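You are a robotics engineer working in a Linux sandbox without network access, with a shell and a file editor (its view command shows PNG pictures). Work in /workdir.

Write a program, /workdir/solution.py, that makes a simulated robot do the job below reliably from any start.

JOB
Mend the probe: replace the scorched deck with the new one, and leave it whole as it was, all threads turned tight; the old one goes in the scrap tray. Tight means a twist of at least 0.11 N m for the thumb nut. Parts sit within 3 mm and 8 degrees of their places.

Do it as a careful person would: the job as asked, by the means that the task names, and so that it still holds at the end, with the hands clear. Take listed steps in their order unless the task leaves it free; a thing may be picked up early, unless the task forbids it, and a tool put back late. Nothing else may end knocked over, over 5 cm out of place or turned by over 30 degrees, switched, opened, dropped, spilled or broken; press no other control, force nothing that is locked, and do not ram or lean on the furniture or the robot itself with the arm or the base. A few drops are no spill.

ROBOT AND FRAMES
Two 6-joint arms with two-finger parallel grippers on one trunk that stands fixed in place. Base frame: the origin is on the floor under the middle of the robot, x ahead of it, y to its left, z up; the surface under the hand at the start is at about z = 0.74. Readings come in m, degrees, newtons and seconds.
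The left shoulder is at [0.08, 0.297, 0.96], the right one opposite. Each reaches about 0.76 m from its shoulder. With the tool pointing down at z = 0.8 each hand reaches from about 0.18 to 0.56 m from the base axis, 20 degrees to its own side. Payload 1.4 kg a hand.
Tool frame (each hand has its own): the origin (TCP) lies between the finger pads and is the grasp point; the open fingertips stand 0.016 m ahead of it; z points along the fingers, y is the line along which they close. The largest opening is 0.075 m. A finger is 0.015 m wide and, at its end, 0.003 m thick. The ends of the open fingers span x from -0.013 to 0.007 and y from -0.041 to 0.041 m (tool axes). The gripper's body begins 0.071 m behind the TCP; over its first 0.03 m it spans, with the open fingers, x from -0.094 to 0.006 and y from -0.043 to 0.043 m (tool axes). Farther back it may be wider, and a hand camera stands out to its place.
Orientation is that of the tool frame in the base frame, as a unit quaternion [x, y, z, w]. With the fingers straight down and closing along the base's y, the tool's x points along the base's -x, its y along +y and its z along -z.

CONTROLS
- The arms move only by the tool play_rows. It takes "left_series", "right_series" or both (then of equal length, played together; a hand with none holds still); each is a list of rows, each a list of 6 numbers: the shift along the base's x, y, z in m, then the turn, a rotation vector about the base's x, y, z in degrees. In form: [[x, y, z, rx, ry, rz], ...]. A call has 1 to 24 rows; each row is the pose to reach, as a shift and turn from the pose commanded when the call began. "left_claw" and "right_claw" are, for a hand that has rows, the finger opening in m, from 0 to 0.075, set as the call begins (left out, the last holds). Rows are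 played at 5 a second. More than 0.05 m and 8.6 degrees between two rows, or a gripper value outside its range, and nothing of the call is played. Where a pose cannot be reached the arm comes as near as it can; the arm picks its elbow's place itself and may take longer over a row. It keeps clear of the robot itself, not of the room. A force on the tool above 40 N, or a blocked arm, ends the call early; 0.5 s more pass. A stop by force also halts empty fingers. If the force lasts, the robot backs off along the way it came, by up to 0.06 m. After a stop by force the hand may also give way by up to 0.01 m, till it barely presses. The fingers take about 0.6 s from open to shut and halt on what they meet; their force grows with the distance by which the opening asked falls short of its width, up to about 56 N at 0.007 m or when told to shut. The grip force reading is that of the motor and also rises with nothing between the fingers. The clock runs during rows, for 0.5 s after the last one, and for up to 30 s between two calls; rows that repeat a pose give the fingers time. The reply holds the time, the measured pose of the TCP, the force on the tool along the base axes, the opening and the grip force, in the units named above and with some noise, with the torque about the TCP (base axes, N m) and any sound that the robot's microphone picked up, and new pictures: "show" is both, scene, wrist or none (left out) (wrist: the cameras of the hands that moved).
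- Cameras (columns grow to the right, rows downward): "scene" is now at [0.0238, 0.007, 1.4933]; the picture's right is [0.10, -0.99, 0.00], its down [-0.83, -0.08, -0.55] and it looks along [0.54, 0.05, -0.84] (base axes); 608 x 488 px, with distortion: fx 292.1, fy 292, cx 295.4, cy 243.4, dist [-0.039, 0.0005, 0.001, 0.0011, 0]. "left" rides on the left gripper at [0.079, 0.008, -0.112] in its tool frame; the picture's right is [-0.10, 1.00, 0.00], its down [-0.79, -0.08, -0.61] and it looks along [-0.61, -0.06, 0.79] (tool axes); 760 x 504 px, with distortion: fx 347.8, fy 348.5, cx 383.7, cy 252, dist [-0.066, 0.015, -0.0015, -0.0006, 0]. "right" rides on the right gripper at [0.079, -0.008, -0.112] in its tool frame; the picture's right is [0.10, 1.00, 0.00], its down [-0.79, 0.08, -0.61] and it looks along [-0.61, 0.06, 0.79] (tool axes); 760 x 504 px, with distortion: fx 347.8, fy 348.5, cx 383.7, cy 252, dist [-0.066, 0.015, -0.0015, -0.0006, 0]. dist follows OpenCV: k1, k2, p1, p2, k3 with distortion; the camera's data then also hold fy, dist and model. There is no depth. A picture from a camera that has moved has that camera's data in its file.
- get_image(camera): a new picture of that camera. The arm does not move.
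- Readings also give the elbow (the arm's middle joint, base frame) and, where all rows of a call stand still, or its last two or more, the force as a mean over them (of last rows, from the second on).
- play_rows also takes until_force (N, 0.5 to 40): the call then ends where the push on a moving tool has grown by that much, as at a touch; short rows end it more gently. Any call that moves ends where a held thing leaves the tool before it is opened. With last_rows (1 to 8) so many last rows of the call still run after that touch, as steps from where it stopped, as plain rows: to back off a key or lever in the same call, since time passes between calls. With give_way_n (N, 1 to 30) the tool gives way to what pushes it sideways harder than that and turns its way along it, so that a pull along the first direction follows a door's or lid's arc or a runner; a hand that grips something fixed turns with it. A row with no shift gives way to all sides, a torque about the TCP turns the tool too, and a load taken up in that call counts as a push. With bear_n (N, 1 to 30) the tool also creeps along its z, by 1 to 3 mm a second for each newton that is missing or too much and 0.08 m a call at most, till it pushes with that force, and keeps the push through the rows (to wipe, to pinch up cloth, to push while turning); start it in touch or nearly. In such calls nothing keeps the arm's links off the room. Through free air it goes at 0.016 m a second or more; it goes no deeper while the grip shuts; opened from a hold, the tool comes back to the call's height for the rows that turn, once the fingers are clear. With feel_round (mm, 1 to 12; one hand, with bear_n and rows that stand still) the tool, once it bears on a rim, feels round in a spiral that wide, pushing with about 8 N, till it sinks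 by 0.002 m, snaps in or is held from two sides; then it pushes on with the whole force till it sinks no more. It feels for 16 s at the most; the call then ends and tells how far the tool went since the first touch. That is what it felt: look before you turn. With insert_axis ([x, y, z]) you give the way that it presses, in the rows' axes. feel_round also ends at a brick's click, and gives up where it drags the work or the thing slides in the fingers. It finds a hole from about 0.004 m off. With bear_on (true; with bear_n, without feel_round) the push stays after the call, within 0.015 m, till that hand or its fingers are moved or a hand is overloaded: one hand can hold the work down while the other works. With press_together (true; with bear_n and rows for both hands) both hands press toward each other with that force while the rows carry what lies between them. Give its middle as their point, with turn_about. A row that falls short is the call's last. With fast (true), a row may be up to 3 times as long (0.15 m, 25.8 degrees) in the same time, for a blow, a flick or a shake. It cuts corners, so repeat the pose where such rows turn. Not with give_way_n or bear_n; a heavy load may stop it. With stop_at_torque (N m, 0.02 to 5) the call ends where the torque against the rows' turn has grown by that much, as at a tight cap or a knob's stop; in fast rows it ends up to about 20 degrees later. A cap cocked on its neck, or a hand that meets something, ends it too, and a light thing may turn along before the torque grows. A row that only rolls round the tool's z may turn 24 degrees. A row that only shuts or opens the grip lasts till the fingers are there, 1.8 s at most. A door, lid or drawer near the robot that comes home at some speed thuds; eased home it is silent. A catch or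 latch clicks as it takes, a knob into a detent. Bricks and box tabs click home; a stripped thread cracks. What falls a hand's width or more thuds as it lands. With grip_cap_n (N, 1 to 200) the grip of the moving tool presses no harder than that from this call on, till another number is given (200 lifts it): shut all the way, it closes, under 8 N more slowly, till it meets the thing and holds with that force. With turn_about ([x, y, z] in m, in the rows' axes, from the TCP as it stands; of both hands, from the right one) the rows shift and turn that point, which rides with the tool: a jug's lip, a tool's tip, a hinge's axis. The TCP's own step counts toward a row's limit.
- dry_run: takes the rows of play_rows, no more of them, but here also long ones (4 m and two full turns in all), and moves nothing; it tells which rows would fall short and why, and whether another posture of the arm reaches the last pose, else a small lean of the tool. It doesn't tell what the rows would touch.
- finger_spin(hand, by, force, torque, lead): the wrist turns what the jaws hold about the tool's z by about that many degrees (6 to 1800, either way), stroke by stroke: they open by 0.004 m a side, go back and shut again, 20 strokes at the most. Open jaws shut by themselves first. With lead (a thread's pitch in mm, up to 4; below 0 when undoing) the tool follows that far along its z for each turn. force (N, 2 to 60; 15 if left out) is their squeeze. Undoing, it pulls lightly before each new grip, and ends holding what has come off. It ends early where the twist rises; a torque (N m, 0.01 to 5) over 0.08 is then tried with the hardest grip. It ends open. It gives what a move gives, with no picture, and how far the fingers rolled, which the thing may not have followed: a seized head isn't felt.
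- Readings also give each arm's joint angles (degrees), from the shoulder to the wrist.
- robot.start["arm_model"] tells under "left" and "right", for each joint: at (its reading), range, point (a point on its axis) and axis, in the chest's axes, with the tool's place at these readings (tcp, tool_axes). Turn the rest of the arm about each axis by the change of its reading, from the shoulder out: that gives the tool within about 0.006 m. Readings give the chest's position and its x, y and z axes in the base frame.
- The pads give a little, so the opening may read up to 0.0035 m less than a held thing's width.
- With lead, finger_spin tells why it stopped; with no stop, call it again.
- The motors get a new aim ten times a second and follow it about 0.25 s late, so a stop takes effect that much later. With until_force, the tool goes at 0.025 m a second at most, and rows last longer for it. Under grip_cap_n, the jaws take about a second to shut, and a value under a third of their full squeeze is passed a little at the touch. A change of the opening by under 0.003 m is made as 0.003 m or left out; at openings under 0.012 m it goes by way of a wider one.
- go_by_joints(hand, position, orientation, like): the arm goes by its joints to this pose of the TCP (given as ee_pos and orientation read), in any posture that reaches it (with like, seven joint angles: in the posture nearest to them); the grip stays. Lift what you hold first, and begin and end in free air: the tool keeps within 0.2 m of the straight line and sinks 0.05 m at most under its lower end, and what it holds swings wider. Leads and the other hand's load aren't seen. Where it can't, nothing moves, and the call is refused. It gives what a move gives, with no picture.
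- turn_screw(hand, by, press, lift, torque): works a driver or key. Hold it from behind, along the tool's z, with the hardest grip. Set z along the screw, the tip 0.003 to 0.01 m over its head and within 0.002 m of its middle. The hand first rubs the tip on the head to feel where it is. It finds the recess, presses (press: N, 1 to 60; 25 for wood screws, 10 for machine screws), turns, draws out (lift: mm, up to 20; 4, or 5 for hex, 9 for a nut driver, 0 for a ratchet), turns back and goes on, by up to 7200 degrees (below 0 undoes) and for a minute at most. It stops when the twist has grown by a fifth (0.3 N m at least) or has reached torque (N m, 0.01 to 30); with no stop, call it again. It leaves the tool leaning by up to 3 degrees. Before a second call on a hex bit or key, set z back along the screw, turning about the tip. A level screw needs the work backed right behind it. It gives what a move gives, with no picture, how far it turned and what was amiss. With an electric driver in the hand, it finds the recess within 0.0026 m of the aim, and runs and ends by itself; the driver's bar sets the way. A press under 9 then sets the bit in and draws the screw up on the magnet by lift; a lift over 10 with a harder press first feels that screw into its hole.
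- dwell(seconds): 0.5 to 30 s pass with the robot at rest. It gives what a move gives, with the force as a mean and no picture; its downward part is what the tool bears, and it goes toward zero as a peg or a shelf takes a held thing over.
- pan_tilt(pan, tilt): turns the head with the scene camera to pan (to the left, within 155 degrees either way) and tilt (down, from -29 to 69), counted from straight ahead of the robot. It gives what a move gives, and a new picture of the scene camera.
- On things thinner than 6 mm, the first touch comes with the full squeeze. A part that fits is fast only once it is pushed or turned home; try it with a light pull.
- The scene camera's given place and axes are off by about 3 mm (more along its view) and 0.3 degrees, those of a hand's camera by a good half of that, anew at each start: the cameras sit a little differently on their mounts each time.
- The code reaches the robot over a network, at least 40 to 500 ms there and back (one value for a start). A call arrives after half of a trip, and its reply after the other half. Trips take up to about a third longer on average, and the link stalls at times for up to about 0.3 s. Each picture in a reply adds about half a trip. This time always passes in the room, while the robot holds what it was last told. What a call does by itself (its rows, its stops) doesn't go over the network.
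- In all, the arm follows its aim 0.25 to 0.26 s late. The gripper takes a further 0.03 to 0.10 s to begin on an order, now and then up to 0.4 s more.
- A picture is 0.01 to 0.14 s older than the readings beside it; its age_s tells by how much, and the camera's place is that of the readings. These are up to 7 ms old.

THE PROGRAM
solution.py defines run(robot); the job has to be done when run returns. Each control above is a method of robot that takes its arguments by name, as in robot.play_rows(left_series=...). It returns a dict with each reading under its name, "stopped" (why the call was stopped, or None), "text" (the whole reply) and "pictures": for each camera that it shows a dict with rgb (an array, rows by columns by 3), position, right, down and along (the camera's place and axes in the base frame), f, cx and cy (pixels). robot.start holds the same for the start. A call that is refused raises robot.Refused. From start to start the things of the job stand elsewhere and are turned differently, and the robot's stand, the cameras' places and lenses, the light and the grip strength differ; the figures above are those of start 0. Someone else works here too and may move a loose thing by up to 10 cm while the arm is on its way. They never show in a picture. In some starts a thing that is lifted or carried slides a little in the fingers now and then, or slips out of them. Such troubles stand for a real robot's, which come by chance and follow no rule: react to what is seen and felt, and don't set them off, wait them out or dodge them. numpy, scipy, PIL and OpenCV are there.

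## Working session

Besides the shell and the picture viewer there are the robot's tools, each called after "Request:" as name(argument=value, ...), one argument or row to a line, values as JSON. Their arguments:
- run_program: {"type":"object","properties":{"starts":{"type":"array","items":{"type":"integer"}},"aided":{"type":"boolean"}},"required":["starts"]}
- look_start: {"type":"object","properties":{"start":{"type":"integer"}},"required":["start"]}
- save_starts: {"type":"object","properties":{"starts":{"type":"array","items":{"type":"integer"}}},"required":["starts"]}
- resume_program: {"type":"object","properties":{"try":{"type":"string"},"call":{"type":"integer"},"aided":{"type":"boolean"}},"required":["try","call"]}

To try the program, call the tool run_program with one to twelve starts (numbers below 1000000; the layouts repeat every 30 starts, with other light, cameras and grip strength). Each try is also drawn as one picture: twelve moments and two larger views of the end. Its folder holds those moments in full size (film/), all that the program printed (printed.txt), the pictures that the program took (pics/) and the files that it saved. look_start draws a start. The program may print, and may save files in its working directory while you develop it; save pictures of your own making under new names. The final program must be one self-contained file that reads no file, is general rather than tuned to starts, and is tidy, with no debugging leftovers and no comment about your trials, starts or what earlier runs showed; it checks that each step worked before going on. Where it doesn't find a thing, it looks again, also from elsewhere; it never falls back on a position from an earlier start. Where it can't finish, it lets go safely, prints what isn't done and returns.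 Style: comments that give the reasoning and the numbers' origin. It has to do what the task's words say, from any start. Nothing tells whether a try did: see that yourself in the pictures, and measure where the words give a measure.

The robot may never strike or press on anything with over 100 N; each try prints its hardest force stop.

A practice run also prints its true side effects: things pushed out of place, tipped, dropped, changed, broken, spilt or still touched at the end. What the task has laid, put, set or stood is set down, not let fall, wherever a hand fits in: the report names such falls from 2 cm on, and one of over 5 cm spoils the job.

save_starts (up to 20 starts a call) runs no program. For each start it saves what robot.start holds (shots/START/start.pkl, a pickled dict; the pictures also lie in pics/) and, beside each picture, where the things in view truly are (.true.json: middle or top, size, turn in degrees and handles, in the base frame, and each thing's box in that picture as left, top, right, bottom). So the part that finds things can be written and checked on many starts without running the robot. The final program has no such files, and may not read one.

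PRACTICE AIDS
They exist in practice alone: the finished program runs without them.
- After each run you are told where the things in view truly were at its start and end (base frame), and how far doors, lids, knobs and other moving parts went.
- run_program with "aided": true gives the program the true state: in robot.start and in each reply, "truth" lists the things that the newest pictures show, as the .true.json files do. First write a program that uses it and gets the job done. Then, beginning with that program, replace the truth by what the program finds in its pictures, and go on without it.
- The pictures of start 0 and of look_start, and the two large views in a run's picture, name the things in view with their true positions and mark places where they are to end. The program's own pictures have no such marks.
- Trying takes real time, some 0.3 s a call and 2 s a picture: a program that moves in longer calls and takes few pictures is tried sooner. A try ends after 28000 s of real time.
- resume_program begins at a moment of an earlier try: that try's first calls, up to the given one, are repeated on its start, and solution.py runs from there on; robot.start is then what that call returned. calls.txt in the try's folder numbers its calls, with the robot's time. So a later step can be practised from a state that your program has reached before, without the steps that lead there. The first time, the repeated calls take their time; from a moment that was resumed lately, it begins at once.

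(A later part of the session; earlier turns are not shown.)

```bash
cd /workdir && cat src/c_parts.py src/d_arm.py
```

```text
# ---------------------------------------------------------------------------------------------
# The things of the job. Sizes are measured on close pictures of them; a thing's origin is the
# middle of its underside, and a deck's x points at its key hole.
# ---------------------------------------------------------------------------------------------

BASE_TOP, KEY_TOP, ROD_TOP = 0.030, 0.094, 0.124  # above the table
KEY_ARM, HOLE = 17, 2.8  # mm: from the rod to the key rod; the radius of the holes for the rod


class Part:
    """In mm: radius and face of its disc, its whole height, its underside's height in the probe, and
    the height over its underside at which the fingertips hold it. squeeze in N; pitch of the hand
    that takes it off the probe or puts it on."""

    def __init__(self, name, hue, radius, face, top, seat, grip, squeeze, pitch=0):
        self.name, self.hue, self.squeeze, self.pitch = name, hue, squeeze, pitch
        self.radius, self.face, self.top, self.seat, self.grip = np.array([radius, face, top, seat, grip]) * MM
        self.width, self.keyed = 2 * self.radius, name.endswith("deck")
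        self.p, self.R = None, np.eye(3)
        self.home = None  # the yaw at which it sat in the probe

    @property
    def opening(self):
        return min(self.width + 0.02, 0.075)

    def draw(self, shape, z=0.0, marks=True):
        """Add the part's edges to a shape, its underside z mm up."""
        r, face = self.radius / MM, z + self.face / MM
        if self.name == "shell":
            return shape.ring(r, face).ring(26, face).ring(r, z).flank(r, z, face)
        shape.solid(r, z, face).ring(r, face).ring(r, z).flank(r, z, face)
        if self.keyed:
            shape.solid(6, face, z + 18).ring(6, z + 18)
            if marks:
                shape.ring(2.1, face, DARK, x=KEY_ARM).box(-4.2, 7.8, 9.4, 18.4, face + 1.4)
        elif self.name == "nut":  # it mirrors its surroundings: at times only its hole shows, or its face
            shape.ring(r, face).ring(HOLE, face).ring(HOLE, face).ring(HOLE, face).ring(HOLE, face)
        elif marks:
            shape.ring(HOLE, face, DARK)
        return shape

    def shape(self, marks=True):
        return self.draw(Shape(), marks=marks or not self.keyed)

    def candidates(self, view, xy, reach, floor=0.0):
        return [(p + floor * UP, np.eye(3)) for radius in [self.radius] + [HOLE * MM] * (self.name == "nut")
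                for p in find_discs(view, xy, reach, radius, floor + self.face, self.hue)]

    def merit(self, view, fit):
        """How sure a fit is. Where the nut's rim hardly shows, its hole is plainly darker than its face."""
        if self.name != "nut":
            return fit.good
        spokes = np.array([turned(yaw)[0] for yaw in range(0, 360, 30)])
        hole, face = (np.median(view.sample(view.px(fit.p + (r * spokes + self.face * UP) @ fit.R.T)))
                      for r in (1 * MM, 7 * MM))
        return fit.good + 0.25 - 0.4 * min(hole / face, 1)

    def hull(self):
        a = np.linspace(0, 2 * np.pi, 24)
        rims = [np.c_[self.radius * np.cos(a), self.radius * np.sin(a), 0 * a + z] for z in (0, self.face)]
        return self.p + np.vstack(rims) @ self.R.T

    def gap(self, points):
        """How far these points are from the part."""
        return np.hypot(np.maximum(apart(points, self.p) - self.radius, 0),
                        np.maximum(points[..., 2] - self.p[2] - self.top, 0))


class Probe(Part):
    """The base with the parts that are on it. It is carried by the nut."""

    def __init__(self, decks, shell, lid, nut):
        super().__init__("probe", RED, 29, 112, 131, 0, 117, 200)
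        self.stack, self.shell, self.lid, self.width = [*decks, shell, lid, nut], shell, lid, nut.width

    def shape(self, marks=True):
        shape = Shape().solid(29, 0, 30).ring(29, 0, DARK).flank(29, 0, 30, DARK)
        if self.lid in self.stack:
            return self.lid.draw(shape.solid(29, 30, 102), 102, marks=False)
        if self.shell in self.stack:
            return shape.solid(29, 30, 84).ring(25, 94).ring(6, 102).flank(2.5, 102, 120)
        for deck in self.stack:
            deck.draw(shape, deck.seat / MM, marks=False)
        return shape.ring(29, 30).flank(2.5, 30 + 18 * len(self.stack), 120)

    def candidates(self, view, xy, reach, floor=0.0):
        discs = [(part.radius, part.seat + part.face, part.hue) for part in self.stack if part.hue is not None]
        radius, face, hue = discs[-1] if discs else (self.radius, BASE_TOP, None)
        return [(p, np.eye(3)) for p in find_discs(view, xy, reach, radius, face, hue)]


class Tray:
    name, hue, keyed, radius, top, floor = "scrap tray", RED, False, 0.05, 0.025, 0.004
    HALF = np.array([0.065, 0.05])  # to its corner posts; the inside is 4 mm less

    def __init__(self):
        self.p, self.R = None, np.eye(3)

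    def shape(self, marks=True):
        return Shape().block(64, 49, 23, RED).box(-61, 61, -46, 46, 23)

    def candidates(self, view, xy, reach, floor=0.0):
        """The pose at which its rectangle covers the most red, with the least red around it."""
        cell = 0.004
        points, colours, seen = view.from_above(xy, reach + 0.1, 0.015, cell)
        red = ((view.likeness(colours, RED) - 0.5) * seen).astype(np.float32)
        offsets = np.moveaxis(np.mgrid[-26:27, -26:27], 0, -1) * cell
        best = []
        for yaw in range(0, 180, 6):
            beyond = (np.abs(offsets @ turned(yaw)[:2, :2]) - self.HALF).max(-1)
            inside, frame = beyond < 0, (beyond > 0.004) & (beyond < 0.02)
            kernel = (inside / inside.sum() - 0.5 * frame / frame.sum()).astype(np.float32)
            score = cv2.filter2D(red, -1, kernel, borderType=cv2.BORDER_CONSTANT) * (apart(points, xy) < reach)
            best.append((score.max(), at(points.reshape(-1, 3)[score.argmax()]), turned(yaw)))
        score, p, R = max(best, key=lambda found: found[0])
        return [(p, R)] if score > 0.2 else []

    def merit(self, view, fit):
        return fit.good + 0.15  # its thin walls and its label leave much of its outline unmet

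    def hull(self):
        return self.p + lattice([-1, 1], [-1, 1], [0, 1]) * np.r_[self.HALF, self.top] @ self.R.T

    def contains(self, part):
        return (np.abs((part.p - self.p) @ self.R)[:2] < self.HALF - part.radius + 0.005).all()

    def gap(self, points):
        """How far these points are from the walls."""
        local = (points - self.p) @ self.R
        beyond = np.abs(local[..., :2]) - self.HALF
        aside = norm(np.maximum(beyond, 0), axis=-1) + np.maximum(-beyond.max(-1) - 0.004, 0)
        return np.hypot(aside, np.maximum(local[..., 2] - self.top, 0))


def find_thing(view, thing, reach, floor, doubt, free):
    """The best fit near where the thing was, at a place that is free. A camera that looks nearly level judges
    distance poorly at first, so unless the fit is good it is tried again more widely."""
    shape, (height, tilt) = thing.shape(marks=False), doubt
    starts = [(at(thing.p, floor), thing.R), *((p, R) for p, R in thing.candidates(view, thing.p, reach, floor) if free(p))]
    fits = []
    for side, spans in ((1 + height, (10, 4)), (8, (24, 8))):
        fits += [Fit(view, shape, p, R, (side, height, tilt, 5), spans) for p, R in starts]
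        best = max(fits, key=lambda fit: thing.merit(view, fit) * fit.edges.share ** 0.5)
        if best.good > 0.8:
            break
    return best


def key_yaw(view, p, R, hue):
    """By how much a deck's key hole is turned from R's x. Seen from the hub, the black chip lies to the
    left of that hole, the bright can to its right and the lettering opposite."""
    yaws = rad(np.arange(0, 360, 2.0))[:, None]

    def patch(xs, ys, z):
        x, y = (g.ravel() * MM for g in np.meshgrid(xs, ys))
        local = np.stack(np.broadcast_arrays(x * np.cos(yaws) - y * np.sin(yaws),
                                             x * np.sin(yaws) + y * np.cos(yaws), z * MM), -1)
        return view.sample(view.px(p + local @ R.T))

    around = patch([13.5, 20.5], [-1, 0, 1], 10)
    plain = np.median(around.reshape(-1, 3), axis=0)

    def coloured(colours):
        return np.clip((colours / colours.mean(-1, keepdims=True).clip(5) - 1) @ hue
                       / ((plain / plain.mean() - 1) @ hue), 0, 1).mean(1)

    def bright(colours):
        return colours.mean((1, 2))

    along = np.linspace(-3.5, 6.5, 6)
    chip, can = patch(along, [11, 14, 17], 11), patch(along, [-11, -14, -17], 12.5)
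    beside = patch([-7, 10], [-17, -14, -11, 11, 14, 17], 10)
    hole = patch([16, 17, 18], [-1, 0, 1], 10)
    score = (2 * coloured(beside) - coloured(chip) - coloured(can) + coloured(around)
             - np.clip(bright(hole) / bright(around), 0.4, 1.1))
    return float(deg(yaws[score.argmax(), 0]))


# ---------------------------------------------------------------------------------------------
# An arm: joint-space aims that allow for friction, and a model of where the tool truly is
# ---------------------------------------------------------------------------------------------

JOINTS = [0, 1, 3, 4, 5, 6]  # of the seven angles read, the third never moves
# Measured in free air: by how much each joint stops short of its aim, and N m per radian of lag.
LAG = rad([0.2, 0.75, 0.5, 0.55, 0.45, 0.4])
STIFFNESS = np.array([80.0, 80, 80, 10, 10, 10])
# A finger's outline as the hand's camera sees it: tool x, outward from the pad, tool z.
FINGER = MM * np.array([(6.7, 22.2, -47.9), (6.6, 7.2, -11.8), (6.5, 2.4, 15.5), (5.8, 0, 15.6),
                        (-4.4, 0, 15.6), (-16.6, 0, 2.1), (-34.5, 1, -17.8)])
# Points on the hand, to keep it off things: its body and wrist, its camera, and one finger.
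BODY = MM * np.vstack([lattice([-94, -61, -27, 6], [-45, -15, 15, 45], [-71, -105, -140, -180]),
                       lattice([64, 94], [-23, 0, 23], [-97, -127]), [(40, 0, -105)]])
FINGER_SKIN = np.vstack([FINGER, MM * np.array([(-4.4, 3, 15.6), (-16.6, 4, 2.1), (6.6, 5, 2), (6.6, 15, -30),
                                                (-15, 9, -15), (-52, 4, -39), (-20, 15, -40), (7, 30, -62)])])


def hand_points(R, opening):
    finger = FINGER_SKIN + [0, opening / 2, 0]
    return np.vstack([BODY, finger, finger * [1, -1, 1]]) @ R.T


class Arm:
    def __init__(self, robot, side):
        self.robot, self.side = robot, side
        model, chest = robot.start["arm_model"][side], np.array(robot.start["chest position"])
        self.q0, limits = rad(np.array(model["at"])[JOINTS]), rad(np.array(model["range"])[JOINTS])
        self.middle, self.half = limits.mean(1), np.ptp(limits, axis=1) / 2
        self.points, self.axes = np.array(model["point"])[JOINTS] + chest, unit(np.array(model["axis"])[JOINTS])
        self.p0 = np.array(model["tcp"]) + chest
        self.R0 = Rotation.from_matrix(np.array(model["tool_axes"]).T).as_matrix()
        self.shoulder, self.outward = self.points[0, :2], np.sign(self.points[0, 1])
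        wrist = self.points[5] + self.axes[5] * ((self.points[4] - self.points[5]) @ self.axes[5])
        self.wrist = self.R0.T @ (wrist - self.p0)  # where the last two axes meet
        self.links = np.r_[apart(self.points[1], self.shoulder), norm(np.diff([*self.points[1:4], wrist], axis=0), axis=1)]
        angles = self.plane_angles(self.p0, self.R0)
        self.signs = np.sign(self.plane_angles(*self.forward(self.q0 + 0.01)[:2]) - angles)
        self.zeros = self.q0 - self.signs * angles
        # What the readings miss: six joint offsets and the sag of three joints; then the place of the
        # thing being watched. A Kalman filter learns them from things that stand upright on the table.
        self.x = np.zeros(11)
        self.P = np.diag(np.r_[rad([1.5, 1, 1, 1.5, 1.5, 2, 0.3, 0.3, 0.7]), 0, 0] ** 2)
        self.other = self.watched = self.held = self.in_hand = None
        self.read(robot.start)
        self.aim, self.aim_known = self.q.copy(), False
        view = View(robot.start["pictures"][side])
        self.eye_R, self.eye_t = self.R.T @ view.R, self.R.T @ (view.t - self.p)
        self.find_own_camera(view)

    def forward(self, q):
        """Tool position, orientation and Jacobian."""
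        R, t, axes, points = np.eye(3), np.zeros(3), [], []
        for axis, point, turn in zip(self.axes, self.points, rot(self.axes * (q - self.q0)[:, None])):
            axes.append(R @ axis)
            points.append(R @ point + t)
            t, R = t + R @ (point - turn @ point), R @ turn
        p = R @ self.p0 + t
        return p, R @ self.R0, np.vstack([np.cross(axes, p - np.array(points)).T, np.transpose(axes)])

    def error_terms(self, q):
        """How the nine unknowns bend the joints; sag grows with the lever that gravity has."""
        terms = np.eye(6, 9)
        terms[1:4, 6:] = np.diag(self.forward(q)[2][2, 1:4] / 0.3)
        return terms

    def true_pose(self, q):
        return self.forward(q + self.error_terms(q) @ self.x[:9])

    def plane_angles(self, p, R):
        """The joints by plane geometry, but for their zeros and signs; the elbow's is 0 out of reach."""
        ahead, upper, fore, hand = self.links
        wrist = p + R @ self.wrist - np.r_[self.shoulder, self.points[1, 2]]
        bearing = np.arctan2(wrist[1], wrist[0])
        across = np.cos(bearing) * R[1] - np.sin(bearing) * R[0]
        slope = np.arctan2(np.cos(bearing) * R[0, 2] + np.sin(bearing) * R[1, 2], R[2, 2]) % (2 * np.pi)
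        x, z = np.hypot(*wrist[:2]) - ahead - hand * np.sin(slope), wrist[2] - hand * np.cos(slope)
        bend = np.arccos(np.clip((x * x + z * z - upper ** 2 - fore ** 2) / (2 * upper * fore), -1, 1))
        lean = np.arctan2(x, z) - np.arctan2(fore * np.sin(bend), upper + fore * np.cos(bend))
        return np.array([bearing, lean, bend, slope - lean - bend, np.arcsin(across[2]), np.arctan2(*across[:2])])

    def reach(self, p, R):
        """Rough joint angles for a pose, or None if it is out of reach. The elbow stays bent by 12
        degrees, and 2 degrees of each range are left for the lead of the aims."""
        angles = self.plane_angles(p, R)
        q = self.zeros + self.signs * angles
        return q if angles[2] > rad(12) and (np.abs(q - self.middle) < self.half - rad(2)).all() else None

    def solve(self, p, R):
        """The readings at which the tool truly has this pose."""
        q = self.reach(p, R)
        if q is None:
            raise Trouble(f"{np.round(p, 3)} is out of the {self.side} arm's reach")
        p1, R1, J = self.forward(q)
        q = q + np.linalg.solve(J, np.r_[p - p1, rotvec(R @ R1.T)])
        return q - self.error_terms(q) @ self.x[:9]

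    def carried(self):
        """The pose of the held part."""
        return self.p + self.R @ self.in_hand[0], self.R @ self.in_hand[1]

    def note_grip(self, p, R):
        self.in_hand = self.R.T @ (p - self.p), self.R.T @ R

    def holding(self, p, heading):
        """The tool's pose, at this heading, that holds its part upright at p."""
        R = turned(heading - heading_of(self.in_hand[1].T)) @ self.in_hand[1].T
        return p - R @ self.in_hand[0], R

    def held_as(self):
        """The pitch of the hand, and the part's yaw from its heading, when the held part is upright."""
        R = self.in_hand[1].T
        return deg(np.arctan2(-R[2, 0], -R[2, 2])), wrap(-heading_of(R))

    def bearing(self, xy):
        return deg(np.arctan2(*(xy[:2] - self.shoulder)[::-1]))

    def read(self, reply):
        """Joint angles come to 0.1 degree and the TCP to 0.1 mm; the two together give finer angles."""
        get = lambda name: np.array(reply[f"{self.side}_{name}"])
        q = rad(get("joint angles")[JOINTS])
        p, R, J = self.forward(q)
        turn = rotvec(Rotation.from_quat(get("orientation")).as_matrix() @ R.T)
        self.q = q + np.linalg.lstsq(np.vstack([J[:3] / 5e-5, J[3:] / 6e-4, np.eye(6) / 5e-4]),
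                                     np.r_[(get("ee_pos") - p) / 5e-5, turn / 6e-4, np.zeros(6)], rcond=None)[0]
        self.opening, self.force, self.torque = float(get("opening")), get("force"), get("ft_torque")
        self.p, self.R, self.J = self.true_pose(self.q)
        self.reply = reply

    def jump(self, q):
        """In free air only. go_by_joints takes an absolute pose, so after it the aim is known again."""
        p, R, _ = self.forward(q)
        self.read(self.robot.go_by_joints(hand=self.side, position=p.tolist(),
                                          orientation=Rotation.from_matrix(R).as_quat().tolist()))
        self.aim, self.aim_known = q, True

    def rows(self, a, b, limit):
        """The way from the joint angles a to b, in steps that shift and turn the tool by less than the limit."""
        (p0, R0, _), (p1, R1, _) = self.forward(a), self.forward(b)
        stops = np.linspace(a, b, int(max(np.array([norm(p1 - p0), norm(rotvec(R1 @ R0.T))]) / limit)) + 2)
        return [b] if len(stops) == 2 else [row for step in zip(stops, stops[1:]) for row in self.rows(*step, limit)]

    def play(self, aims, opening=None, squeeze=None, fast=False, look=False):
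        """Pass through these joint aims, a row or more for each. With look, return the camera's view."""
        limit = np.array([0.05, rad(8.6)]) * (2.9 if fast else 0.97)
        aims = np.array([*aims] + [aims[-1]] * look)  # a still row lets the arm settle for the picture
        aims = self.middle + np.clip(aims - self.middle, rad(0.5) - self.half, self.half - rad(0.5))
        rows = [row for step in zip([self.aim, *aims], aims) for row in self.rows(*step, limit)]
        while rows:
            batch, rows = rows[:24], rows[24:]
            p0, R0, _ = self.forward(self.aim)
            series = [np.r_[p - p0, deg(rotvec(R @ R0.T))].tolist() for p, R, _ in map(self.forward, batch)]
            options = {f"{self.side}_claw": opening, "grip_cap_n": squeeze, "fast": fast or None,
                       "show": "wrist" if look and not rows else None}
            self.read(self.robot.play_rows(**{f"{self.side}_series": series},
                                           **{k: v for k, v in options.items() if v is not None}))
            self.aim = batch[-1]
            if self.reply["stopped"]:
                # A stop resets both arms' aims. The forces read are the motors' own, so they tell where to.
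                for arm in (self, self.other):
                    arm.read(self.reply)
                    arm.aim, arm.aim_known = arm.q - arm.J.T @ np.r_[arm.force, arm.torque] / STIFFNESS, False
                raise Trouble(f"the {self.side} arm was stopped: {self.reply['stopped']}")
        return self.view(self.reply) if look else None

    def lead(self, path, press=0.0):
        """Aims for a path of joint angles: ahead by the lag of each joint that moves, and by what
        the joints must yield for a push of so many newtons straight down."""
        n = len(path) - 1
        return [b + np.clip((b - a) * n / rad(0.3), -1, 1) * LAG - self.forward(b)[2][2] * press / STIFFNESS
                for a, b in zip(path, path[1:])]

    def path(self, poses):
        return [self.q, *(self.solve(p, R) for p, R in poses)]

    def go(self, p, R=None, step=0.02, **options):
        """Move the tool along a straight line, so far in each row."""
        turn = rotvec((self.R if R is None else R) @ self.R.T)
        n = int(max(norm(p - self.p) / step, norm(turn) / rad(7))) + 1
        poses = [(self.p + (p - self.p) * k / n, rot(turn * k / n) @ self.R) for k in range(1, n + 1)]
        return self.play(self.lead(self.path((self.toward(p, R), R) for p, R in poses)), **options)

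    def settle(self, p, R, side=0.001, height=0.0015, tries=5):
        """The joints stick and slip, so that a move lands about 1 mm off at random and a move of that
        size does nothing. Come in anew, from above and aside, until one lands well."""
        shift = np.zeros(3)
        for k in range(tries):
            miss = p - self.p
            if norm(miss[:2]) < side and abs(miss[2]) < height:
                return
            way = []
            if norm(miss) < 0.006:
                across = R[:, 1] * np.sign(miss @ R[:, 1]) * (abs(miss @ R[:, 1]) > 0.6 * side)
                way = [(p + 0.007 * UP - 0.003 * across, R)] * 2
                shift += 0.5 * miss * (k > 0)
            start = way[0][0] if way else self.p
            n = int(norm(p - start) / 0.008) + 2
            way += [(start + (p + shift - start) * i / n, R) for i in range(1, n + 1)]
            self.play(self.lead(self.path(way)))

    def toward(self, p, R):
        """p, drawn back toward the shoulder as far as reach demands."""
        inward = unit(np.r_[self.shoulder - p[:2], 0])
        points = (p + back * inward for back in np.arange(0, 0.2, 0.004))
        return next((point for point in points if self.reach(point, R) is not None), p)

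    def above(self, p, R, height):
        """The way from p up to this height."""
        levels = np.linspace(p[2], max(p[2], height), max(int(np.ceil((height - p[2]) / 0.028)), 0) + 1)
        return [self.toward(np.r_[p[:2], z], R) for z in levels]

    def column(self, p, R, height):
        return [self.solve(point, R) for point in self.above(p, R, height)]

    def rise(self, height):
        if self.p[2] < height - 0.005:
            self.play(self.lead(self.column(self.p + 0.004 * UP, self.R, height + 0.001)) or [self.aim])
        if not self.aim_known:
            self.jump(self.q)

    def travel(self, p, R, height, **options):
        """Up to this height, across by the joints (which meets no limit on the way), and down to p."""
        down = self.column(p, R, height)[::-1]
        self.rise(height)
        start, end = self.q, down[0]
        n = int(max(norm(self.true_pose(end)[0] - self.p) / 0.035, np.abs(end - start).max() / rad(7))) + 1
        across = [start + (end - start) * k / n for k in range(n + 1)]
        for k, q in enumerate(across):
            p1, R1, _ = self.true_pose(q)
            if 0 < k < n and p1[2] < height - 0.005:
                across[k] = self.column(p1, R1, height)[-1]
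        return self.play(self.lead(across) + [end] * (len(down) > 1) + self.lead(down), **options)

    def roll(self, p, start, end, press=0.0, lift=0.0):
        """Aims that turn the upright hand about p from one heading to another, and the last angles.
        The TCP lies 40 mm off the wrist's axis, so all joints take part."""
        n = max(int(np.ceil(abs(end - start) / 24)), 1)
        path = self.path([(p + lift * UP * min(1, (n - k) / 2), orient(start + (end - start) * k / n))
                          for k in range(n + 1)])[1:]
        return self.lead(path[:1] * 2, press) + self.lead(path, press), path[-1]

    def hold(self, rows=1, **options):
        return self.play([self.aim] * rows, **options)

    def relax(self, rows=1, load=0.0, **options):
        """Aim where the arm is, so that it pushes on nothing, or just bears a load of so many newtons."""
        return self.play(self.lead([self.q] * 2, -load) * rows, **options)

    def grips(self, width):
        return abs(self.opening - width + 0.001) < 0.003  # the pads give by about a millimetre

    def view(self, reply):
        view = View(reply["pictures"][self.side])
        view.R, view.t = self.R @ self.eye_R, self.p + self.R @ self.eye_t
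        for sign in (1, -1):
            finger = np.vstack([FINGER, MM * np.array([(7, 30, -62), (7, 2, -62), (-70, 2, -60)])])
            corners = self.p + ((finger + [0, self.opening / 2, 0]) * [1, sign, 1]) @ self.R.T
            view.block(corners[1:7])
            view.block(corners[[0, 1, 6, 7, 8, 9]])
        view.blocked[345:] = 1  # from this row on the gripper's body fills the picture
        return view

    def find_own_camera(self, view):
        """The camera sits up to a few mm from where it is said to; the fingers' outline shows where."""
        shape = Shape()
        for sign in (1, -1):
            corners = (FINGER + [0, self.opening / 2, 0]) * [1, sign, 1] / MM
            for a, b in zip(corners, corners[1:]):
                shape.line(*(a, b)[::sign], DARK)
        fit = Fit(view, shape, self.p, self.R, (3, 3, 0.01, 0.01), (16, 5))
        if fit.good > 0.6:
            self.eye_t = self.eye_t - self.R.T @ (fit.p - self.p)

    def errors(self, p):
        """How the nine unknowns shift and tilt what the camera sees at p."""
        return np.vstack([self.J[:3] + np.cross(self.J[3:].T, p - self.p).T, self.J[3:5]])

    def doubt(self, p):
        """Of height (mm) and tilt (degrees) seen at p: twice what the filter doubts, and a little more."""
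        H = self.errors(p) @ self.error_terms(self.q)
        spread = 2 * np.sqrt(np.diag(H @ self.P[:9, :9] @ H.T))
        return 2 + spread[2] / MM, 0.7 + deg(spread[3:].max())

    def learn(self, view, fit, thing, height=0.0):
        """The fit is of a thing that stands upright, so high over the table, and has not moved since
        it became the watched one. Correct the model by it, and the view and the fit to match."""
        if thing is not self.watched:
            self.watched, self.x[9:] = thing, fit.p[:2]
            self.P[9:], self.P[:, 9:] = 0, 0
            self.P[9, 9] = self.P[10, 10] = 0.02 ** 2
        moves = self.errors(fit.p)
        H = np.c_[moves @ self.error_terms(self.q), -np.eye(5, 2)]
        miss = np.r_[at(self.x[9:], height) - fit.p, np.cross(fit.R[:, 2], UP)[:2]]
        # Noise: the fit's (neighbouring edge points err alike, hence the 9), backlash, and the model's.
        noise = (np.linalg.inv(fit.edges.information / 9 + np.diag([0.05 ** -2] * 3 + [0.3 ** -2] * 3))[:5, :5]
                 + moves @ np.diag(rad([0.1, 0.07, 0.05, 0.06, 0.1, 0.12]) ** 2) @ moves.T
                 + np.diag(np.r_[0.3 * MM, 0.3 * MM, 0.8 * MM, rad([0.1, 0.1])] ** 2))
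        S = H @ self.P @ H.T + noise
        self.surprise = miss @ np.linalg.solve(S, miss)
        if self.surprise > 30:  # five standard deviations: the thing has moved or does not stand upright
            log("   SURPRISE %.0f" % self.surprise, miss * 1e3)
            self.watched = None
            return
        gain = self.P @ H.T @ np.linalg.inv(S)
        self.x, self.P = self.x + gain @ miss, self.P - gain @ S @ gain.T
        p, R = self.p, self.R
        self.p, self.R, self.J = self.true_pose(self.q)
        for posed, place in ((view, "t"), (fit, "p")):
            setattr(posed, place, self.p + self.R @ R.T @ (getattr(posed, place) - p))
            posed.R = self.R @ R.T @ posed.R
```

```bash
cd /workdir && cat src/e_plan.py src/f_job.py
```

```text
# ---------------------------------------------------------------------------------------------
# Choosing grips and places. Costs are in rough units of "one drawback": 90 degrees of swing of
# the hand from straight out, 20 degrees of pitch, or 0.2 m more to travel.
# ---------------------------------------------------------------------------------------------

SWINGS = (0, 20, -20, 45, -45, 70, -70, 95, -95)
PITCHES = (0, 15, 27, 37, 44, 49)  # beyond 50 degrees the camera would meet the table


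def anyhow(arm, pitch, twist):
    """The goal of a part for which any grip will do."""
    return 0.0


def grip_point(part, p, R):
    """Where the TCP must be for the pads to meet the part, standing at p, just above the fingertips."""
    pad = MM * np.array([-4 * R[2, 0], 0, 11.5])
    lowest = (FINGER[2:5] * [1, 0, 1] @ R[2]).min()
    return np.r_[p[:2] - (R @ pad)[:2], p[2] + part.grip - lowest]


def hindrance(arm, part, p, swing, pitch, others, opening=None):
    """The cost of having the hand on a part at p, for a stretched arm and for things that stand close;
    infinite if the arm can't get there or would come within 8 mm of something on its way down."""
    R = orient(arm.bearing(p) + swing, pitch)
    tcp = grip_point(part, p, R)
    if arm.reach(tcp + 0.006 * unit(np.r_[tcp[:2] - arm.shoulder, 0]), R) is None:  # 6 mm to spare
        return np.inf
    way = np.array(arm.above(tcp, R, TABLE + 0.17))
    points = way[:, None] + hand_points(R, opening or part.opening)
    if (points[..., 0] < np.where(points[..., 2] < 0.87, 0.18, 0.145)).any():  # the robot's own body
        return np.inf
    least = min([thing.gap(points).min() for thing in others if thing is not part], default=1)
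    stretch = max(40 - deg(arm.plane_angles(tcp, R)[2]), 0) / 25
    return np.inf if least < 0.008 else max(0.025 - least, 0) / 0.006 + stretch


# ---------------------------------------------------------------------------------------------
# The bench: what stands where, and how things are found, taken and stood somewhere
# ---------------------------------------------------------------------------------------------

class Bench:
    def __init__(self, robot):
        self.robot = robot
        self.arms = self.worker, self.helper = Arm(robot, "left"), Arm(robot, "right")
        self.worker.other, self.helper.other = self.helper, self.worker
        # The lowest deck is taken with the hand leaning back, or the rod would meet the hand's body.
        self.old = Part("scorched deck", GREEN, 25, 10, 18, 30, 2, 30, pitch=-12)
        self.new = Part("new deck", GREEN, 25, 10, 18, 30, 2, 30, pitch=-12)
        self.decks = [Part("camera deck", PURPLE, 25, 10, 18, 48, 2, 30),
                      Part("compass deck", BLUE, 25, 10, 18, 66, 2, 30),
                      Part("radio deck", YELLOW, 25, 10, 18, 84, 2, 30)]
        self.shell = Part("shell", None, 29, 72, 72, 30, 50, 15)
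        self.lid = Part("lid", RED, 29, 10, 10, 102, 2.5, 30)
        self.nut = Part("nut", None, 11.7, 14, 14, 117, 1.5, 30)
        self.probe, self.tray = Probe([self.old, *self.decks], self.shell, self.lid, self.nut), Tray()
        self.stack, self.on_table = self.probe.stack, [self.probe, self.new, self.tray]
        self.table = None

    def others(self, thing):
        return [other for other in self.on_table if other is not thing and other.p is not None
                and not (other is self.probe and thing in self.stack)]

    def holder(self, part):
        return next((arm for arm in self.arms if arm.held is part), None)

    # ----- Seeing

    def survey(self, things, pan=0):
        """With the hands out of the way, map the table and find these things by the scene camera.
        Returns those that it does not find."""
        for arm in self.arms:
            self.rest(arm)
        view = View(self.robot.pan_tilt(pan=pan, tilt=56)["pictures"]["scene"])
        self.table, missing = Table(view), []
        for thing in things:
            fits = [Fit(view, thing.shape(marks=False), p, R, (5, 3, 0.3, 5), (4,))
                    for p, R in thing.candidates(view, AHEAD, 0.55)
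                    if -thing.radius - 0.04 < self.table.room(p) < 0.005
                    and all(apart(p, other.p) > 0.035 for other in self.others(thing))]
            fit = max(fits, key=lambda fit: fit.good, default=None)
            log("survey", thing.name, [(f.p[:2] * 1e3, round(f.good, 2)) for f in fits])
            if fit is None or thing.merit(view, fit) < (0.5 if thing is self.tray else 0.55):
                note(view, fit, "survey " + thing.name, None)
                missing.append(thing)
            else:
                thing.p, thing.R = at(fit.p), turned(yaw_of(fit.R)) if thing is self.tray else thing.R
        return missing

    def locate(self, arm, view, thing, reach=0.045, floor=0.0):
        """Find a thing that stands within reach of where it was, so high up, in a hand's picture.
        Returns by how much it stands higher than that."""
        for other in self.others(thing):
            if other not in (self.tray, self.shell) and (other.p - view.t) @ view.R[:, 2] > 0.05:
                view.block(other.hull())
        fit = find_thing(view, thing, reach, floor, arm.doubt(thing.p),
                         lambda p: thing is not self.nut or self.tray.gap(p) > 0.005)  # its label has round letters
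        note(view, fit, "locate " + thing.name, thing.p)
        if thing.merit(view, fit) < 0.55:
            raise Lost(thing)
        if thing.keyed:
            R = fit.R @ turned(key_yaw(view, fit.p, fit.R, thing.hue))
            fit = Fit(view, thing.shape(), fit.p, R, (1, 1, arm.doubt(thing.p)[1], 3), (3,))
            note(view, fit, "keyed " + thing.name, thing.p)
        excess = fit.p[2] - TABLE - floor
        if thing is not self.tray:
            arm.learn(view, fit, thing, floor)
        thing.p = fit.p
        if thing.keyed or thing is self.tray:
            thing.R = turned(yaw_of(fit.R))
        return excess

    def search(self, thing):
        """Look for a thing that is hidden or has been moved or dropped: with a hand's camera from several
        sides, and in between with the scene camera. That one is too far off to tell the nut or the shell."""
        if thing.p is None:  # the one place that the scene camera does not see is behind the probe
            thing.p = at(AHEAD) if self.probe.p is None else at(self.probe.p + 0.08 * unit(self.probe.p * [1, 1, 0]))
        for swing, pan in ((0, 0), (60, 20), (-60, -20)):
            for arm in sorted(self.arms, key=lambda arm: apart(thing.p, arm.shoulder)):
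                # From 0.06 m before it and 0.19 m up, the picture takes in 0.13 m all round it.
                yaw = arm.bearing(thing.p) + swing
                pitch = np.clip(250 * (apart(thing.p, arm.shoulder) - 0.38), 0, 25)
                p, R = at(thing.p - turned(yaw) @ [0.06 + 0.006 * pitch, 0, 0], 0.19), orient(yaw, pitch)
                if arm.held is None and arm.reach(p, R) is not None:
                    view, arm.watched = self.travel(arm, p, R, opening=0.075, look=True), None
                    for reach in (0.04, 0.14):
                        with suppress(Lost):
                            self.locate(arm, view, thing, reach)
                            return
                    break
            if thing.hue is not None and not self.survey([thing], pan):
                return
        raise Trouble(f"the {thing.name} is nowhere to be seen standing on the table")

    def see_held(self, arm, view):
        """Find the held part in the fingers, in which it may have slid."""
        part, (p, R) = arm.held, arm.carried()
        fit = Fit(view, part.shape(), p, R, (2, 2, 1, 2))
        if fit.good < 0.6:
            fit = max(fit, Fit(view, part.shape(), p, R, (6, 6, 8, 8), (22, 10, 4)), key=lambda fit: fit.good)
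        note(view, fit, "held " + part.name, p)
        if arm.opening < part.width - 0.005:
            raise Trouble(f"the {part.name} is not in the fingers")
        part.p, part.R = (fit.p, fit.R) if fit.good > 0.45 else (p, R)
        arm.note_grip(part.p, part.R)
        if part is not self.shell:
            view.block(part.hull())

    # ----- Moving, gripping and setting down

    def travel_height(self, arm):
        """Of the TCP, for the fingers and all that hangs from them to pass 20 mm over the probe."""
        hang = 0.017 if arm.held is None else max(0.017, arm.p[2] - arm.carried()[0][2] + 0.005)
        return TABLE + self.probe.top + 0.02 + hang

    def travel(self, arm, p, R, **options):
        self.rest(arm.other)
        return arm.travel(p, R, self.travel_height(arm), **options)

    def rest(self, arm):
        """Out to the side, where the arm hides nothing and is not in the other's way."""
        R = orient(40 * arm.outward)
        p = at(np.r_[arm.shoulder, 0] - 0.25 * R[:, 0], 0.24)
        if norm(arm.p - p) > 0.03:
            arm.travel(p, R, self.travel_height(arm))

    def close_on(self, arm, part, R, look, higher=0.0):
        """Come down on a part, looking again on the way, for it may be moved at any time; then grip it."""
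        def target():
            return grip_point(part, part.p + higher * UP, R)

        look(arm.go(target() + 0.02 * UP, R, look=True))
        for _ in range(3):
            arm.settle(target(), R, 0.0015)
            look(arm.hold(look=True))
            if norm((target() - arm.p) / [0.0028, 0.0028, 0.0018]) < 1:
                break
        arm.note_grip(part.p, part.R)
        view = arm.relax(5, opening=0.0, squeeze=part.squeeze, look=True)
        log("   shut", part.name, (grip_point(part, part.p, R) - arm.p) * 1e3, arm.opening)
        arm.watched = None
        if not arm.grips(part.width):
            arm.relax(3, opening=part.opening)
            raise Trouble(f"the fingers missed the {part.name}")
        arm.held = part
        (self.stack if part in self.stack else self.on_table).remove(part)
        self.see_held(arm, view)

    def release(self, arm, opening=None):
        part, (p, R) = arm.held, arm.carried()
        part.p, part.R = p, turned(yaw_of(R))
        arm.relax(3, opening=opening or part.opening)
        arm.held = arm.watched = None

    def set_down(self, arm, p, heading, opening=None):
        """Stand the held part at p, which is just below it, and look that it stands."""
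        part, (tcp, R) = arm.held, arm.holding(p, heading)
        for depth in (0.004, 0.010, 0.016):
            arm.go(tcp - depth * UP, R, step=0.006)
            log("   down", (arm.p - tcp) * 1e3, arm.force)
            if arm.p[2] > tcp[2] - depth + 0.0025:  # the arm stops short: the part stands
                break
        if arm.p[2] > tcp[2] + 0.008:
            self.table.take(p, part.radius + 0.01)
            raise Trouble(f"something lies where the {part.name} was to go")
        self.release(arm, opening)
        self.on_table.append(part)
        lift = 0.035 + 0.06 * abs(R[2, 0])  # the camera of a pitched hand is low, and would not see into the tray
        view = arm.play(arm.lead(arm.column(arm.p, arm.R, arm.p[2] + lift)), look=True)
        self.locate(arm, view, part, 0.025, p[2] - TABLE)

    def fetch(self, part, goal):
        """Get a part into a hand so that it can go on to its goal, by way of other places if need be."""
        for _ in range(10):
            arm = self.holder(part)
            if arm is not None:
                if goal(arm, *arm.held_as()) < np.inf:
                    return arm
                self.park(arm, goal)
            p, yaw = part.p, yaw_of(part.R)
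            grip = self.best_grip(part, p, yaw, goal) or self.best_grip(part, p, yaw, anyhow)
            if grip is None:
                raise Trouble(f"no hand can get at the {part.name}")
            _, arm, swing, pitch = grip
            log("PICK", part.name, arm.side, swing, pitch, part.p * 1e3, "cost %.1f" % grip[0])
            R = orient(arm.bearing(p) + swing, pitch)
            view = self.travel(arm, grip_point(part, p, R) + 0.05 * UP, R, opening=part.opening, look=True)
            self.locate(arm, view, part)
            if apart(part.p, p) < 0.012 and abs(wrap(yaw_of(part.R) - yaw)) < 10:  # else the choice is made anew
                self.close_on(arm, part, R, lambda view: self.locate(arm, view, part, 0.012))
        raise Trouble(f"the {part.name} can't be brought into the right grip")

    def park(self, arm, goal):
        """Stand the held part near the probe, so that it can be taken from there for its goal."""
        part, (pitch, twist) = arm.held, arm.held_as()
        spots = self.free_spots(part, 0.022)
        spots = spots[(apart(spots, arm.shoulder) > 0.19) & (apart(spots, self.worker.shoulder) < 0.47)]

        def surcharge(p, swing):
            cost = hindrance(arm, part, p, swing, pitch, self.others(part))
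            grip = self.best_grip(part, p, arm.bearing(p) + swing + twist, goal) if cost < np.inf else None
            return cost + 0.3 * grip[0] if grip else np.inf

        best = cheapest([(apart(p, self.probe.p) / 0.2 + abs(swing) / 180 + max(0.05 - self.table.room(p), 0) / 0.04,
                          p, swing) for p in spots for swing in SWINGS], surcharge)
        if best is None:
            raise Trouble(f"there is no room on the table for the {part.name}")
        _, p, swing = best
        log("PARK", part.name, arm.side, swing, p * 1e3, "cost %.1f" % best[0])
        heading = arm.bearing(p) + swing
        self.see_held(arm, self.travel(arm, *arm.holding(p + 0.02 * UP, heading), look=True))
        self.set_down(arm, p, heading)

    # ----- Choosing

    def best_grip(self, part, p, yaw, goal):
        """The cheapest (cost, arm, swing, pitch) to take a part that stands so. goal(arm, pitch, twist) is
        the cost of what is to be done with it then; twist is the part's yaw from the hand's heading."""
        options = [(abs(swing) / 90 + abs(pitch) / 20 + (arm is self.helper)
                    + goal(arm, pitch, wrap(yaw - arm.bearing(p) - swing)), arm, swing, pitch)
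                   for arm in self.arms for swing in SWINGS for pitch in {part.pitch, *PITCHES}]

        def surcharge(arm, swing, pitch):
            tips = p + np.outer([1, -1], turned(arm.bearing(p) + swing)[:, 1]) * (part.radius + 0.03)
            cramped = np.sum(self.table.room(tips) < -0.005) * (part is not self.probe)
            return cramped + hindrance(arm, part, p, swing, pitch, self.others(part))

        return cheapest([option for option in options if option[0] < np.inf], surcharge)

    def free_spots(self, part, gap):
        """Where the part would stand on bare table, this far from everything else, and farther from
        the two things that the hand must get at while all the rest stands about."""
        spots = self.table.spots(part.radius + 0.008)
        for other in self.others(part):
            spots = spots[other.gap(spots) > part.radius + gap + 0.03 * (other in (self.probe, self.new))]
        return spots
```

```bash
cd /workdir && sed -n 1,270p src/g_job.py
```

```text
# ---------------------------------------------------------------------------------------------
# The job
# ---------------------------------------------------------------------------------------------

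STROKE = 108  # degrees to either side; the wrist rolls 118
UNDO, DO_UP = 1, -1  # the thread is right-handed: 0.8 mm a turn, 5 mm long
# Where the two hands meet, for a left working arm: well within both arms' reach, clear of the trunk, and
# so high that the camera under the level hand passes over the tray.
MEETING, LIFT = np.array([0.35, 0.21]), 0.105
WEIGHT = 4  # N, of the whole probe, by the arms' readings
TIGHT, TIGHTEN_TO = 0.11, 0.19  # N m; the readings scatter by 0.03, hence the margin


class Job(Bench):
    origin = spot = None  # where the probe stood, and where it is worked on
    hands_together = False

    # ----- Where the probe stands

    def find_things(self):
        missing = [self.probe, self.tray, self.new]
        for pan in (0, 20, -20):
            missing = missing and self.survey(missing, pan)
        for thing in missing:
            self.search(thing)
        self.origin = self.probe.p

    def choose_spot(self):
        """Choose the working arm and the probe's place: that arm lifts straight up over the rod only within
        0.33 m of its shoulder."""
        probe, rest = self.probe, self.others(self.probe)
        self.worker, self.helper = sorted(self.arms, key=lambda arm: apart(probe.p, arm.shoulder))
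        spots = np.vstack([probe.p, self.table.spots(probe.radius + 0.012)])
        near = apart(spots, self.worker.shoulder)
        gap = np.min([thing.gap(spots) for thing in rest], axis=0)
        fit = (near > 0.22) & (near < 0.33) & (gap > probe.radius + 0.03)
        cost = apart(spots, probe.p) / 0.2 + abs(near - 0.29) / 0.08 + np.maximum(0.12 - gap, 0) / 0.02

        def bother(p):
            """What it costs to get at the new deck and the tray, with the probe standing at p."""
            origin, probe.p = probe.p, p
            grip, drop = self.best_grip(self.new, self.new.p, 0, anyhow), min(self.tray_drops().values())
            probe.p = origin
            return min(grip[0] if grip else 20, 20) + min(drop, 20)

        least = bother(None)
        best = cheapest(list(zip(cost[fit], spots[fit])), lambda p: 0.5 * (bother(p) - least))
        if best is None:
            raise Trouble("there is no free place to work on the probe")
        self.spot = best[1]
        log("SPOT", self.worker.side, self.spot * 1e3, "cost %.1f" % best[0])

    def move_probe(self, p):
        """Carry the probe by its nut, without turning it, and low, so that it would stay upright if it slipped."""
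        probe, start = self.probe, at(self.probe.p)
        if apart(start, p) < 0.005 and probe in self.on_table:
            return

        def goal(arm, pitch, twist):
            swing = wrap(-twist - arm.bearing(p))
            turn = abs(swing - np.clip(swing, -95, 95))
            return turn / 10 + hindrance(arm, probe, p, np.clip(swing, -95, 95), pitch, self.others(probe))

        arm = self.fetch(probe, goal)
        heading = arm.bearing(p) + np.clip(wrap(-arm.held_as()[1] - arm.bearing(p)), -95, 95)
        start = at(probe.p)
        way = np.linspace(start, p, 20)
        clear = (all(thing.gap(way).min() > probe.radius + 0.02 for thing in self.others(probe))
                 and (self.table.room(way[apart(way, start) > 0.1]) > probe.radius).all())
        height = (0.014 if clear else self.tray.top + 0.02) * UP
        log("CARRY", p * 1e3, heading, height)
        self.see_held(arm, arm.go(*arm.holding(start + height, heading_of(arm.R)), step=0.01, look=True))
        self.see_held(arm, arm.go(*arm.holding(p + height, heading), look=True))
        self.set_down(arm, p, heading)

    def calibrate(self):
        """Four looks at the standing probe, from all round, show most of the arm's errors."""
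        arm, probe = self.worker, self.probe
        for swing in (100, 35, -35, -100):
            R = orient(arm.bearing(probe.p) + swing)
            self.locate(arm, self.travel(arm, at(probe.p, 0.165), R, opening=self.nut.opening, look=True), probe)
        log("CALIBRATED", deg(arm.x[:9]))

    # ----- The nut

    def see_nut(self, view):
        """Find the probe under the open hand; returns by how much the nut stands above the lid."""
        probe = self.probe
        fit = Fit(view, probe.shape(), probe.p, np.eye(3), (3, 4, 1.5, 1), (16, 6))
        note(view, fit, "lid", probe.p)
        if fit.good < 0.5:
            raise Lost(probe)
        if probe in self.on_table:
            self.worker.watched = None
            self.worker.learn(view, fit, probe)
        # In the other hand it may lean, and then it is the place straight under the nut that counts.
        probe.p = at(fit.p) if probe in self.on_table else fit.p + ROD_TOP * (fit.R[:, 2] - UP)
        nut = Fit(view, Shape().ring(11.7, 126).ring(2.8, 126), fit.p + 0.0025 * UP, fit.R, (0.3, 3, 0.01, 0.01), (8, 3))
        note(view, nut, "nut", fit.p)
        if nut.good < 0.5:
            raise Trouble("the nut is not on the rod")
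        log("   RISE %.2f" % ((nut.p - fit.p) @ fit.R[:, 2] * 1e3))
        return (nut.p - fit.p) @ fit.R[:, 2]

    def over_nut(self, swing):
        """Bring the open hand over the nut, swung so far from straight out; returns the nut's rise."""
        R = orient(self.worker.bearing(self.probe.p) + swing)
        return self.see_nut(self.travel(self.worker, at(self.probe.p, 0.16), R, opening=self.nut.opening, look=True))

    def strokes(self, way):
        """Turn the nut with the probe on the table, pressing down so that the base does not turn along.
        Yields the nut's rise before each stroke."""
        arm, shift, rise = self.worker, np.zeros(3), self.over_nut(-way * STROKE)
        start, end = arm.bearing(self.probe.p) + way * STROKE * np.array([-1, 1])
        yield rise
        arm.settle(grip_point(self.probe, self.probe.p, orient(start)), orient(start))
        for k in range(20):  # eleven strokes are the whole thread
            press = 13 if way == UNDO and rise < 0.0005 else 8
            aims, last = arm.roll(np.r_[self.probe.p[:2], arm.p[2]], start, end, press)
            arm.play([arm.aim, arm.q, *aims, aims[-1], last], opening=0.0, squeeze=200, fast=True)
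            p = grip_point(self.probe, self.probe.p, orient(start))
            aims, _ = arm.roll(p + shift, end, start, lift=0.003)
            view = arm.play([arm.aim, *aims], opening=self.nut.opening, fast=True, look=True)
            shift += 0.4 * (p - arm.p)
            rise = self.see_nut(view)
            yield rise
        raise Trouble("the nut does not follow the thread")

    def unscrew(self):
        for k, rise in enumerate(self.strokes(UNDO)):
            if k == 3 and rise < 0.0007:  # three strokes are 1.4 mm: the base turns along
                self.in_both_hands(UNDO)
                raise Trouble("the nut was too tight to be undone on the table")
            spare = spare + 1 if k and rise > 0.0044 else 0
            if spare > 2:
                return

    def screw_down(self):
        for rise in self.strokes(DO_UP):
            if rise < 0.0014:  # a stroke is 0.5 mm and must not meet the lid, or it spins the probe
                return

    def take_base(self):
        """The helper comes in level and takes the base of the lifted probe, which it sees from the side."""
        arm, (p, R) = self.helper, self.worker.carried()
        shape = Shape().solid(29, 0, 30).ring(29, 0, DARK).ring(29, 30).flank(29, 0, 30, DARK).flank(29, 0, 30, DARK)
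        for part in (self.new, *self.decks, self.lid):
            r, z0, z1 = np.array([part.radius, part.seat, part.seat + part.face]) / MM
            shape.solid(r, z0, z1).ring(r, z0).ring(r, z1).flank(r, z0, z1)
        level = orient(arm.bearing(p), 80)
        arm.travel(p + 0.013 * UP - 0.12 * level[:, 2], level, self.travel_height(arm), opening=0.075)
        self.hands_together = True
        # This arm's errors are not measured, so the first look may be 30 mm and 6 degrees off.
        shifts, doubt, spans = lattice([0], [-18, 0, 18], [-18, 0, 18]) * MM @ turned(arm.bearing(p)).T, (10, 8, 4, 1), (24, 8)
        for back in (0.07, 0.04, 0.015, 0.0):
            turn = rot(np.cross(UP, R[:, 2])) @ level
            tcp = p + 0.013 * R[:, 2] - turn @ [-0.002, 0, 0.008 + back]
            view = arm.go(tcp, turn, step=0.012, look=True)
            if norm(arm.p - tcp) > 0.008:
                raise Trouble("the other hand does not get to the base")
            fit = max((Fit(view, shape, p + shift, R, doubt, spans) for shift in shifts), key=lambda fit: fit.good)
            note(view, fit, "base", p)
            if fit.good > 0.5:
                p, R, shifts, doubt, spans = fit.p, fit.R, [0], (4, 4, 1, 1), (16, 5)
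            elif back > 0.03:  # closer than that the hand shades the probe, and the last fit will do
                raise Trouble("the other hand does not see the probe")
        arm.relax(6, opening=0.0, squeeze=40)
        log("   helper shut", arm.opening)
        if not arm.grips(2 * self.probe.radius):
            raise Trouble("the other hand missed the base")

    def regrip(self, heading):
        """With the base in the other hand: let go of the nut, turn back to this heading, and take it anew."""
        arm, probe = self.worker, self.probe
        p, probe.p = arm.p, arm.carried()[0]
        for lift in (0.003, 0.02, 0.02):
            arm.relax(3, opening=self.nut.opening)
            view = arm.play(arm.roll(p + lift * UP, heading_of(arm.R), heading)[0], fast=True, look=True)
            with suppress(Trouble):
                self.see_nut(view)
            arm.settle(grip_point(probe, probe.p, orient(heading)), orient(heading), 0.002, 0.002)
            arm.relax(5, opening=0.0)
            arm.note_grip(probe.p, np.eye(3))
            if arm.grips(self.nut.width):
                return
        raise Trouble("the fingers missed the nut")

    def wring(self, start, end):
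        """Turn the nut against the other hand, feeling the twist in both wrists; returns the last twist."""
        arm, way, twists = self.worker, np.sign(end - start), [0.0]
        self.helper.relax(load=WEIGHT)
        for stroke in range(9 if way == DO_UP else 1):  # nine strokes are 3 mm of thread
            if stroke:
                self.regrip(start)
            p, heading = arm.p, start
            while abs(end - heading) > 4:
                step = way * min(24 if max(twists[-2:]) < 0.09 or way == UNDO else 10, abs(end - heading))
                aims, _ = arm.roll(p, heading, heading + step)
                arm.play(aims[1:] + aims[-1:] * 2)
                self.helper.read(arm.reply)
                heading += step
                twists.append(way * (self.helper.torque[2] - arm.torque[2]) / 2)
                log("   twist %.0f %.3f" % (heading - start, twists[-1]), arm.torque, self.helper.torque, "lag %.2f" % deg(arm.aim[5] - arm.q[5]), (arm.p - p) * 1e3, truth("base", "nut"))
                if abs(wrap(heading_of(arm.R) - heading)) > 12:  # 0.4 N m would hold it back by 3 degrees
                    raise Trouble("the wrist does not follow")
                # A long turn at one twist is the fingers slipping on the nut: they give no more.
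                if way == DO_UP and (np.mean(twists[-2:]) > TIGHTEN_TO or sum(np.array(twists) > TIGHT + 0.03) > 12):
                    return np.mean(twists[-2:])
        return np.mean(twists[-2:])

    def part_hands(self):
        """The helper lets go of the base and backs off, but not before the other hand has the nut."""
        worker, helper = self.worker, self.helper
        if helper.grips(2 * self.probe.radius) and not worker.grips(self.nut.width):
            self.regrip(worker.bearing(worker.p))
        worker.relax(load=WEIGHT)
        helper.relax(4, opening=0.075)
        back = helper.p - 0.1 * helper.R[:, 2]
        if helper.reach(back, helper.R) is not None:  # else it has not come near yet
            helper.go(back)
        self.hands_together = False

    def in_both_hands(self, way):
        """The table's friction holds the base against no more than about 0.1 N m, and a hand that lies level
        can't get down to it there. So one hand lifts the probe by the nut, and the other holds the base."""
        arm, meeting = self.worker, at(MEETING * [1, self.worker.outward], LIFT)
        # The stroke is short on the inner side, where the hand's body would pass close over the other hand.
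        swings = sorted(arm.outward * np.array([STROKE, -48]))[::way]
        self.over_nut(swings[0])
        self.spot = at(self.probe.p)
        self.close_on(arm, self.probe, orient(arm.bearing(self.spot) + swings[0]), self.see_nut)
        self.see_held(arm, arm.go(arm.p + LIFT * UP, step=0.012, look=True))
        start, end = arm.bearing(meeting) + swings
        self.see_held(arm, arm.go(*arm.holding(meeting, start), look=True))
        self.take_base()
        twist = self.wring(start, end)
        self.part_hands()
        self.lower_probe(arm, self.spot)
        return twist

    def lower_probe(self, arm, p):
        """Bring the held probe over p at the height that it has, and stand it there."""
        self.rest(arm.other)
        heading = heading_of(arm.R) + arm.bearing(p) - arm.bearing(arm.p)
        arm.go(*arm.holding(np.r_[p[:2], arm.carried()[0][2]], heading))
        self.see_held(arm, arm.go(*arm.holding(p + 0.012 * UP, heading), step=0.015, look=True))
        self.set_down(arm, p, heading)

    def tighten(self):
        if self.in_both_hands(DO_UP) < TIGHT + 0.02:
            raise Trouble("the nut does not come tight")

    # ----- Parts off and on

    def see_probe(self, view):
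        """A close look past what the hand holds; returns how far the probe is off the table."""
        fit = Fit(view, self.probe.shape(), self.probe.p, np.eye(3), (3, 1.5, 0.3, 1))
        note(view, fit, "probe", self.probe.p)
        if fit.good < 0.4:
            raise Lost(self.probe)
        self.probe.p = at(fit.p)
        return fit.p[2] - TABLE

    def slide(self, height, heading, step=0.005, look=False):
        """Move the held part along the rod; returns by how much it stays above that height."""
        arm = self.worker
        p, R = arm.holding(at(self.probe.p, height), heading)
        view = arm.go(p, R, step=step, look=look)
```

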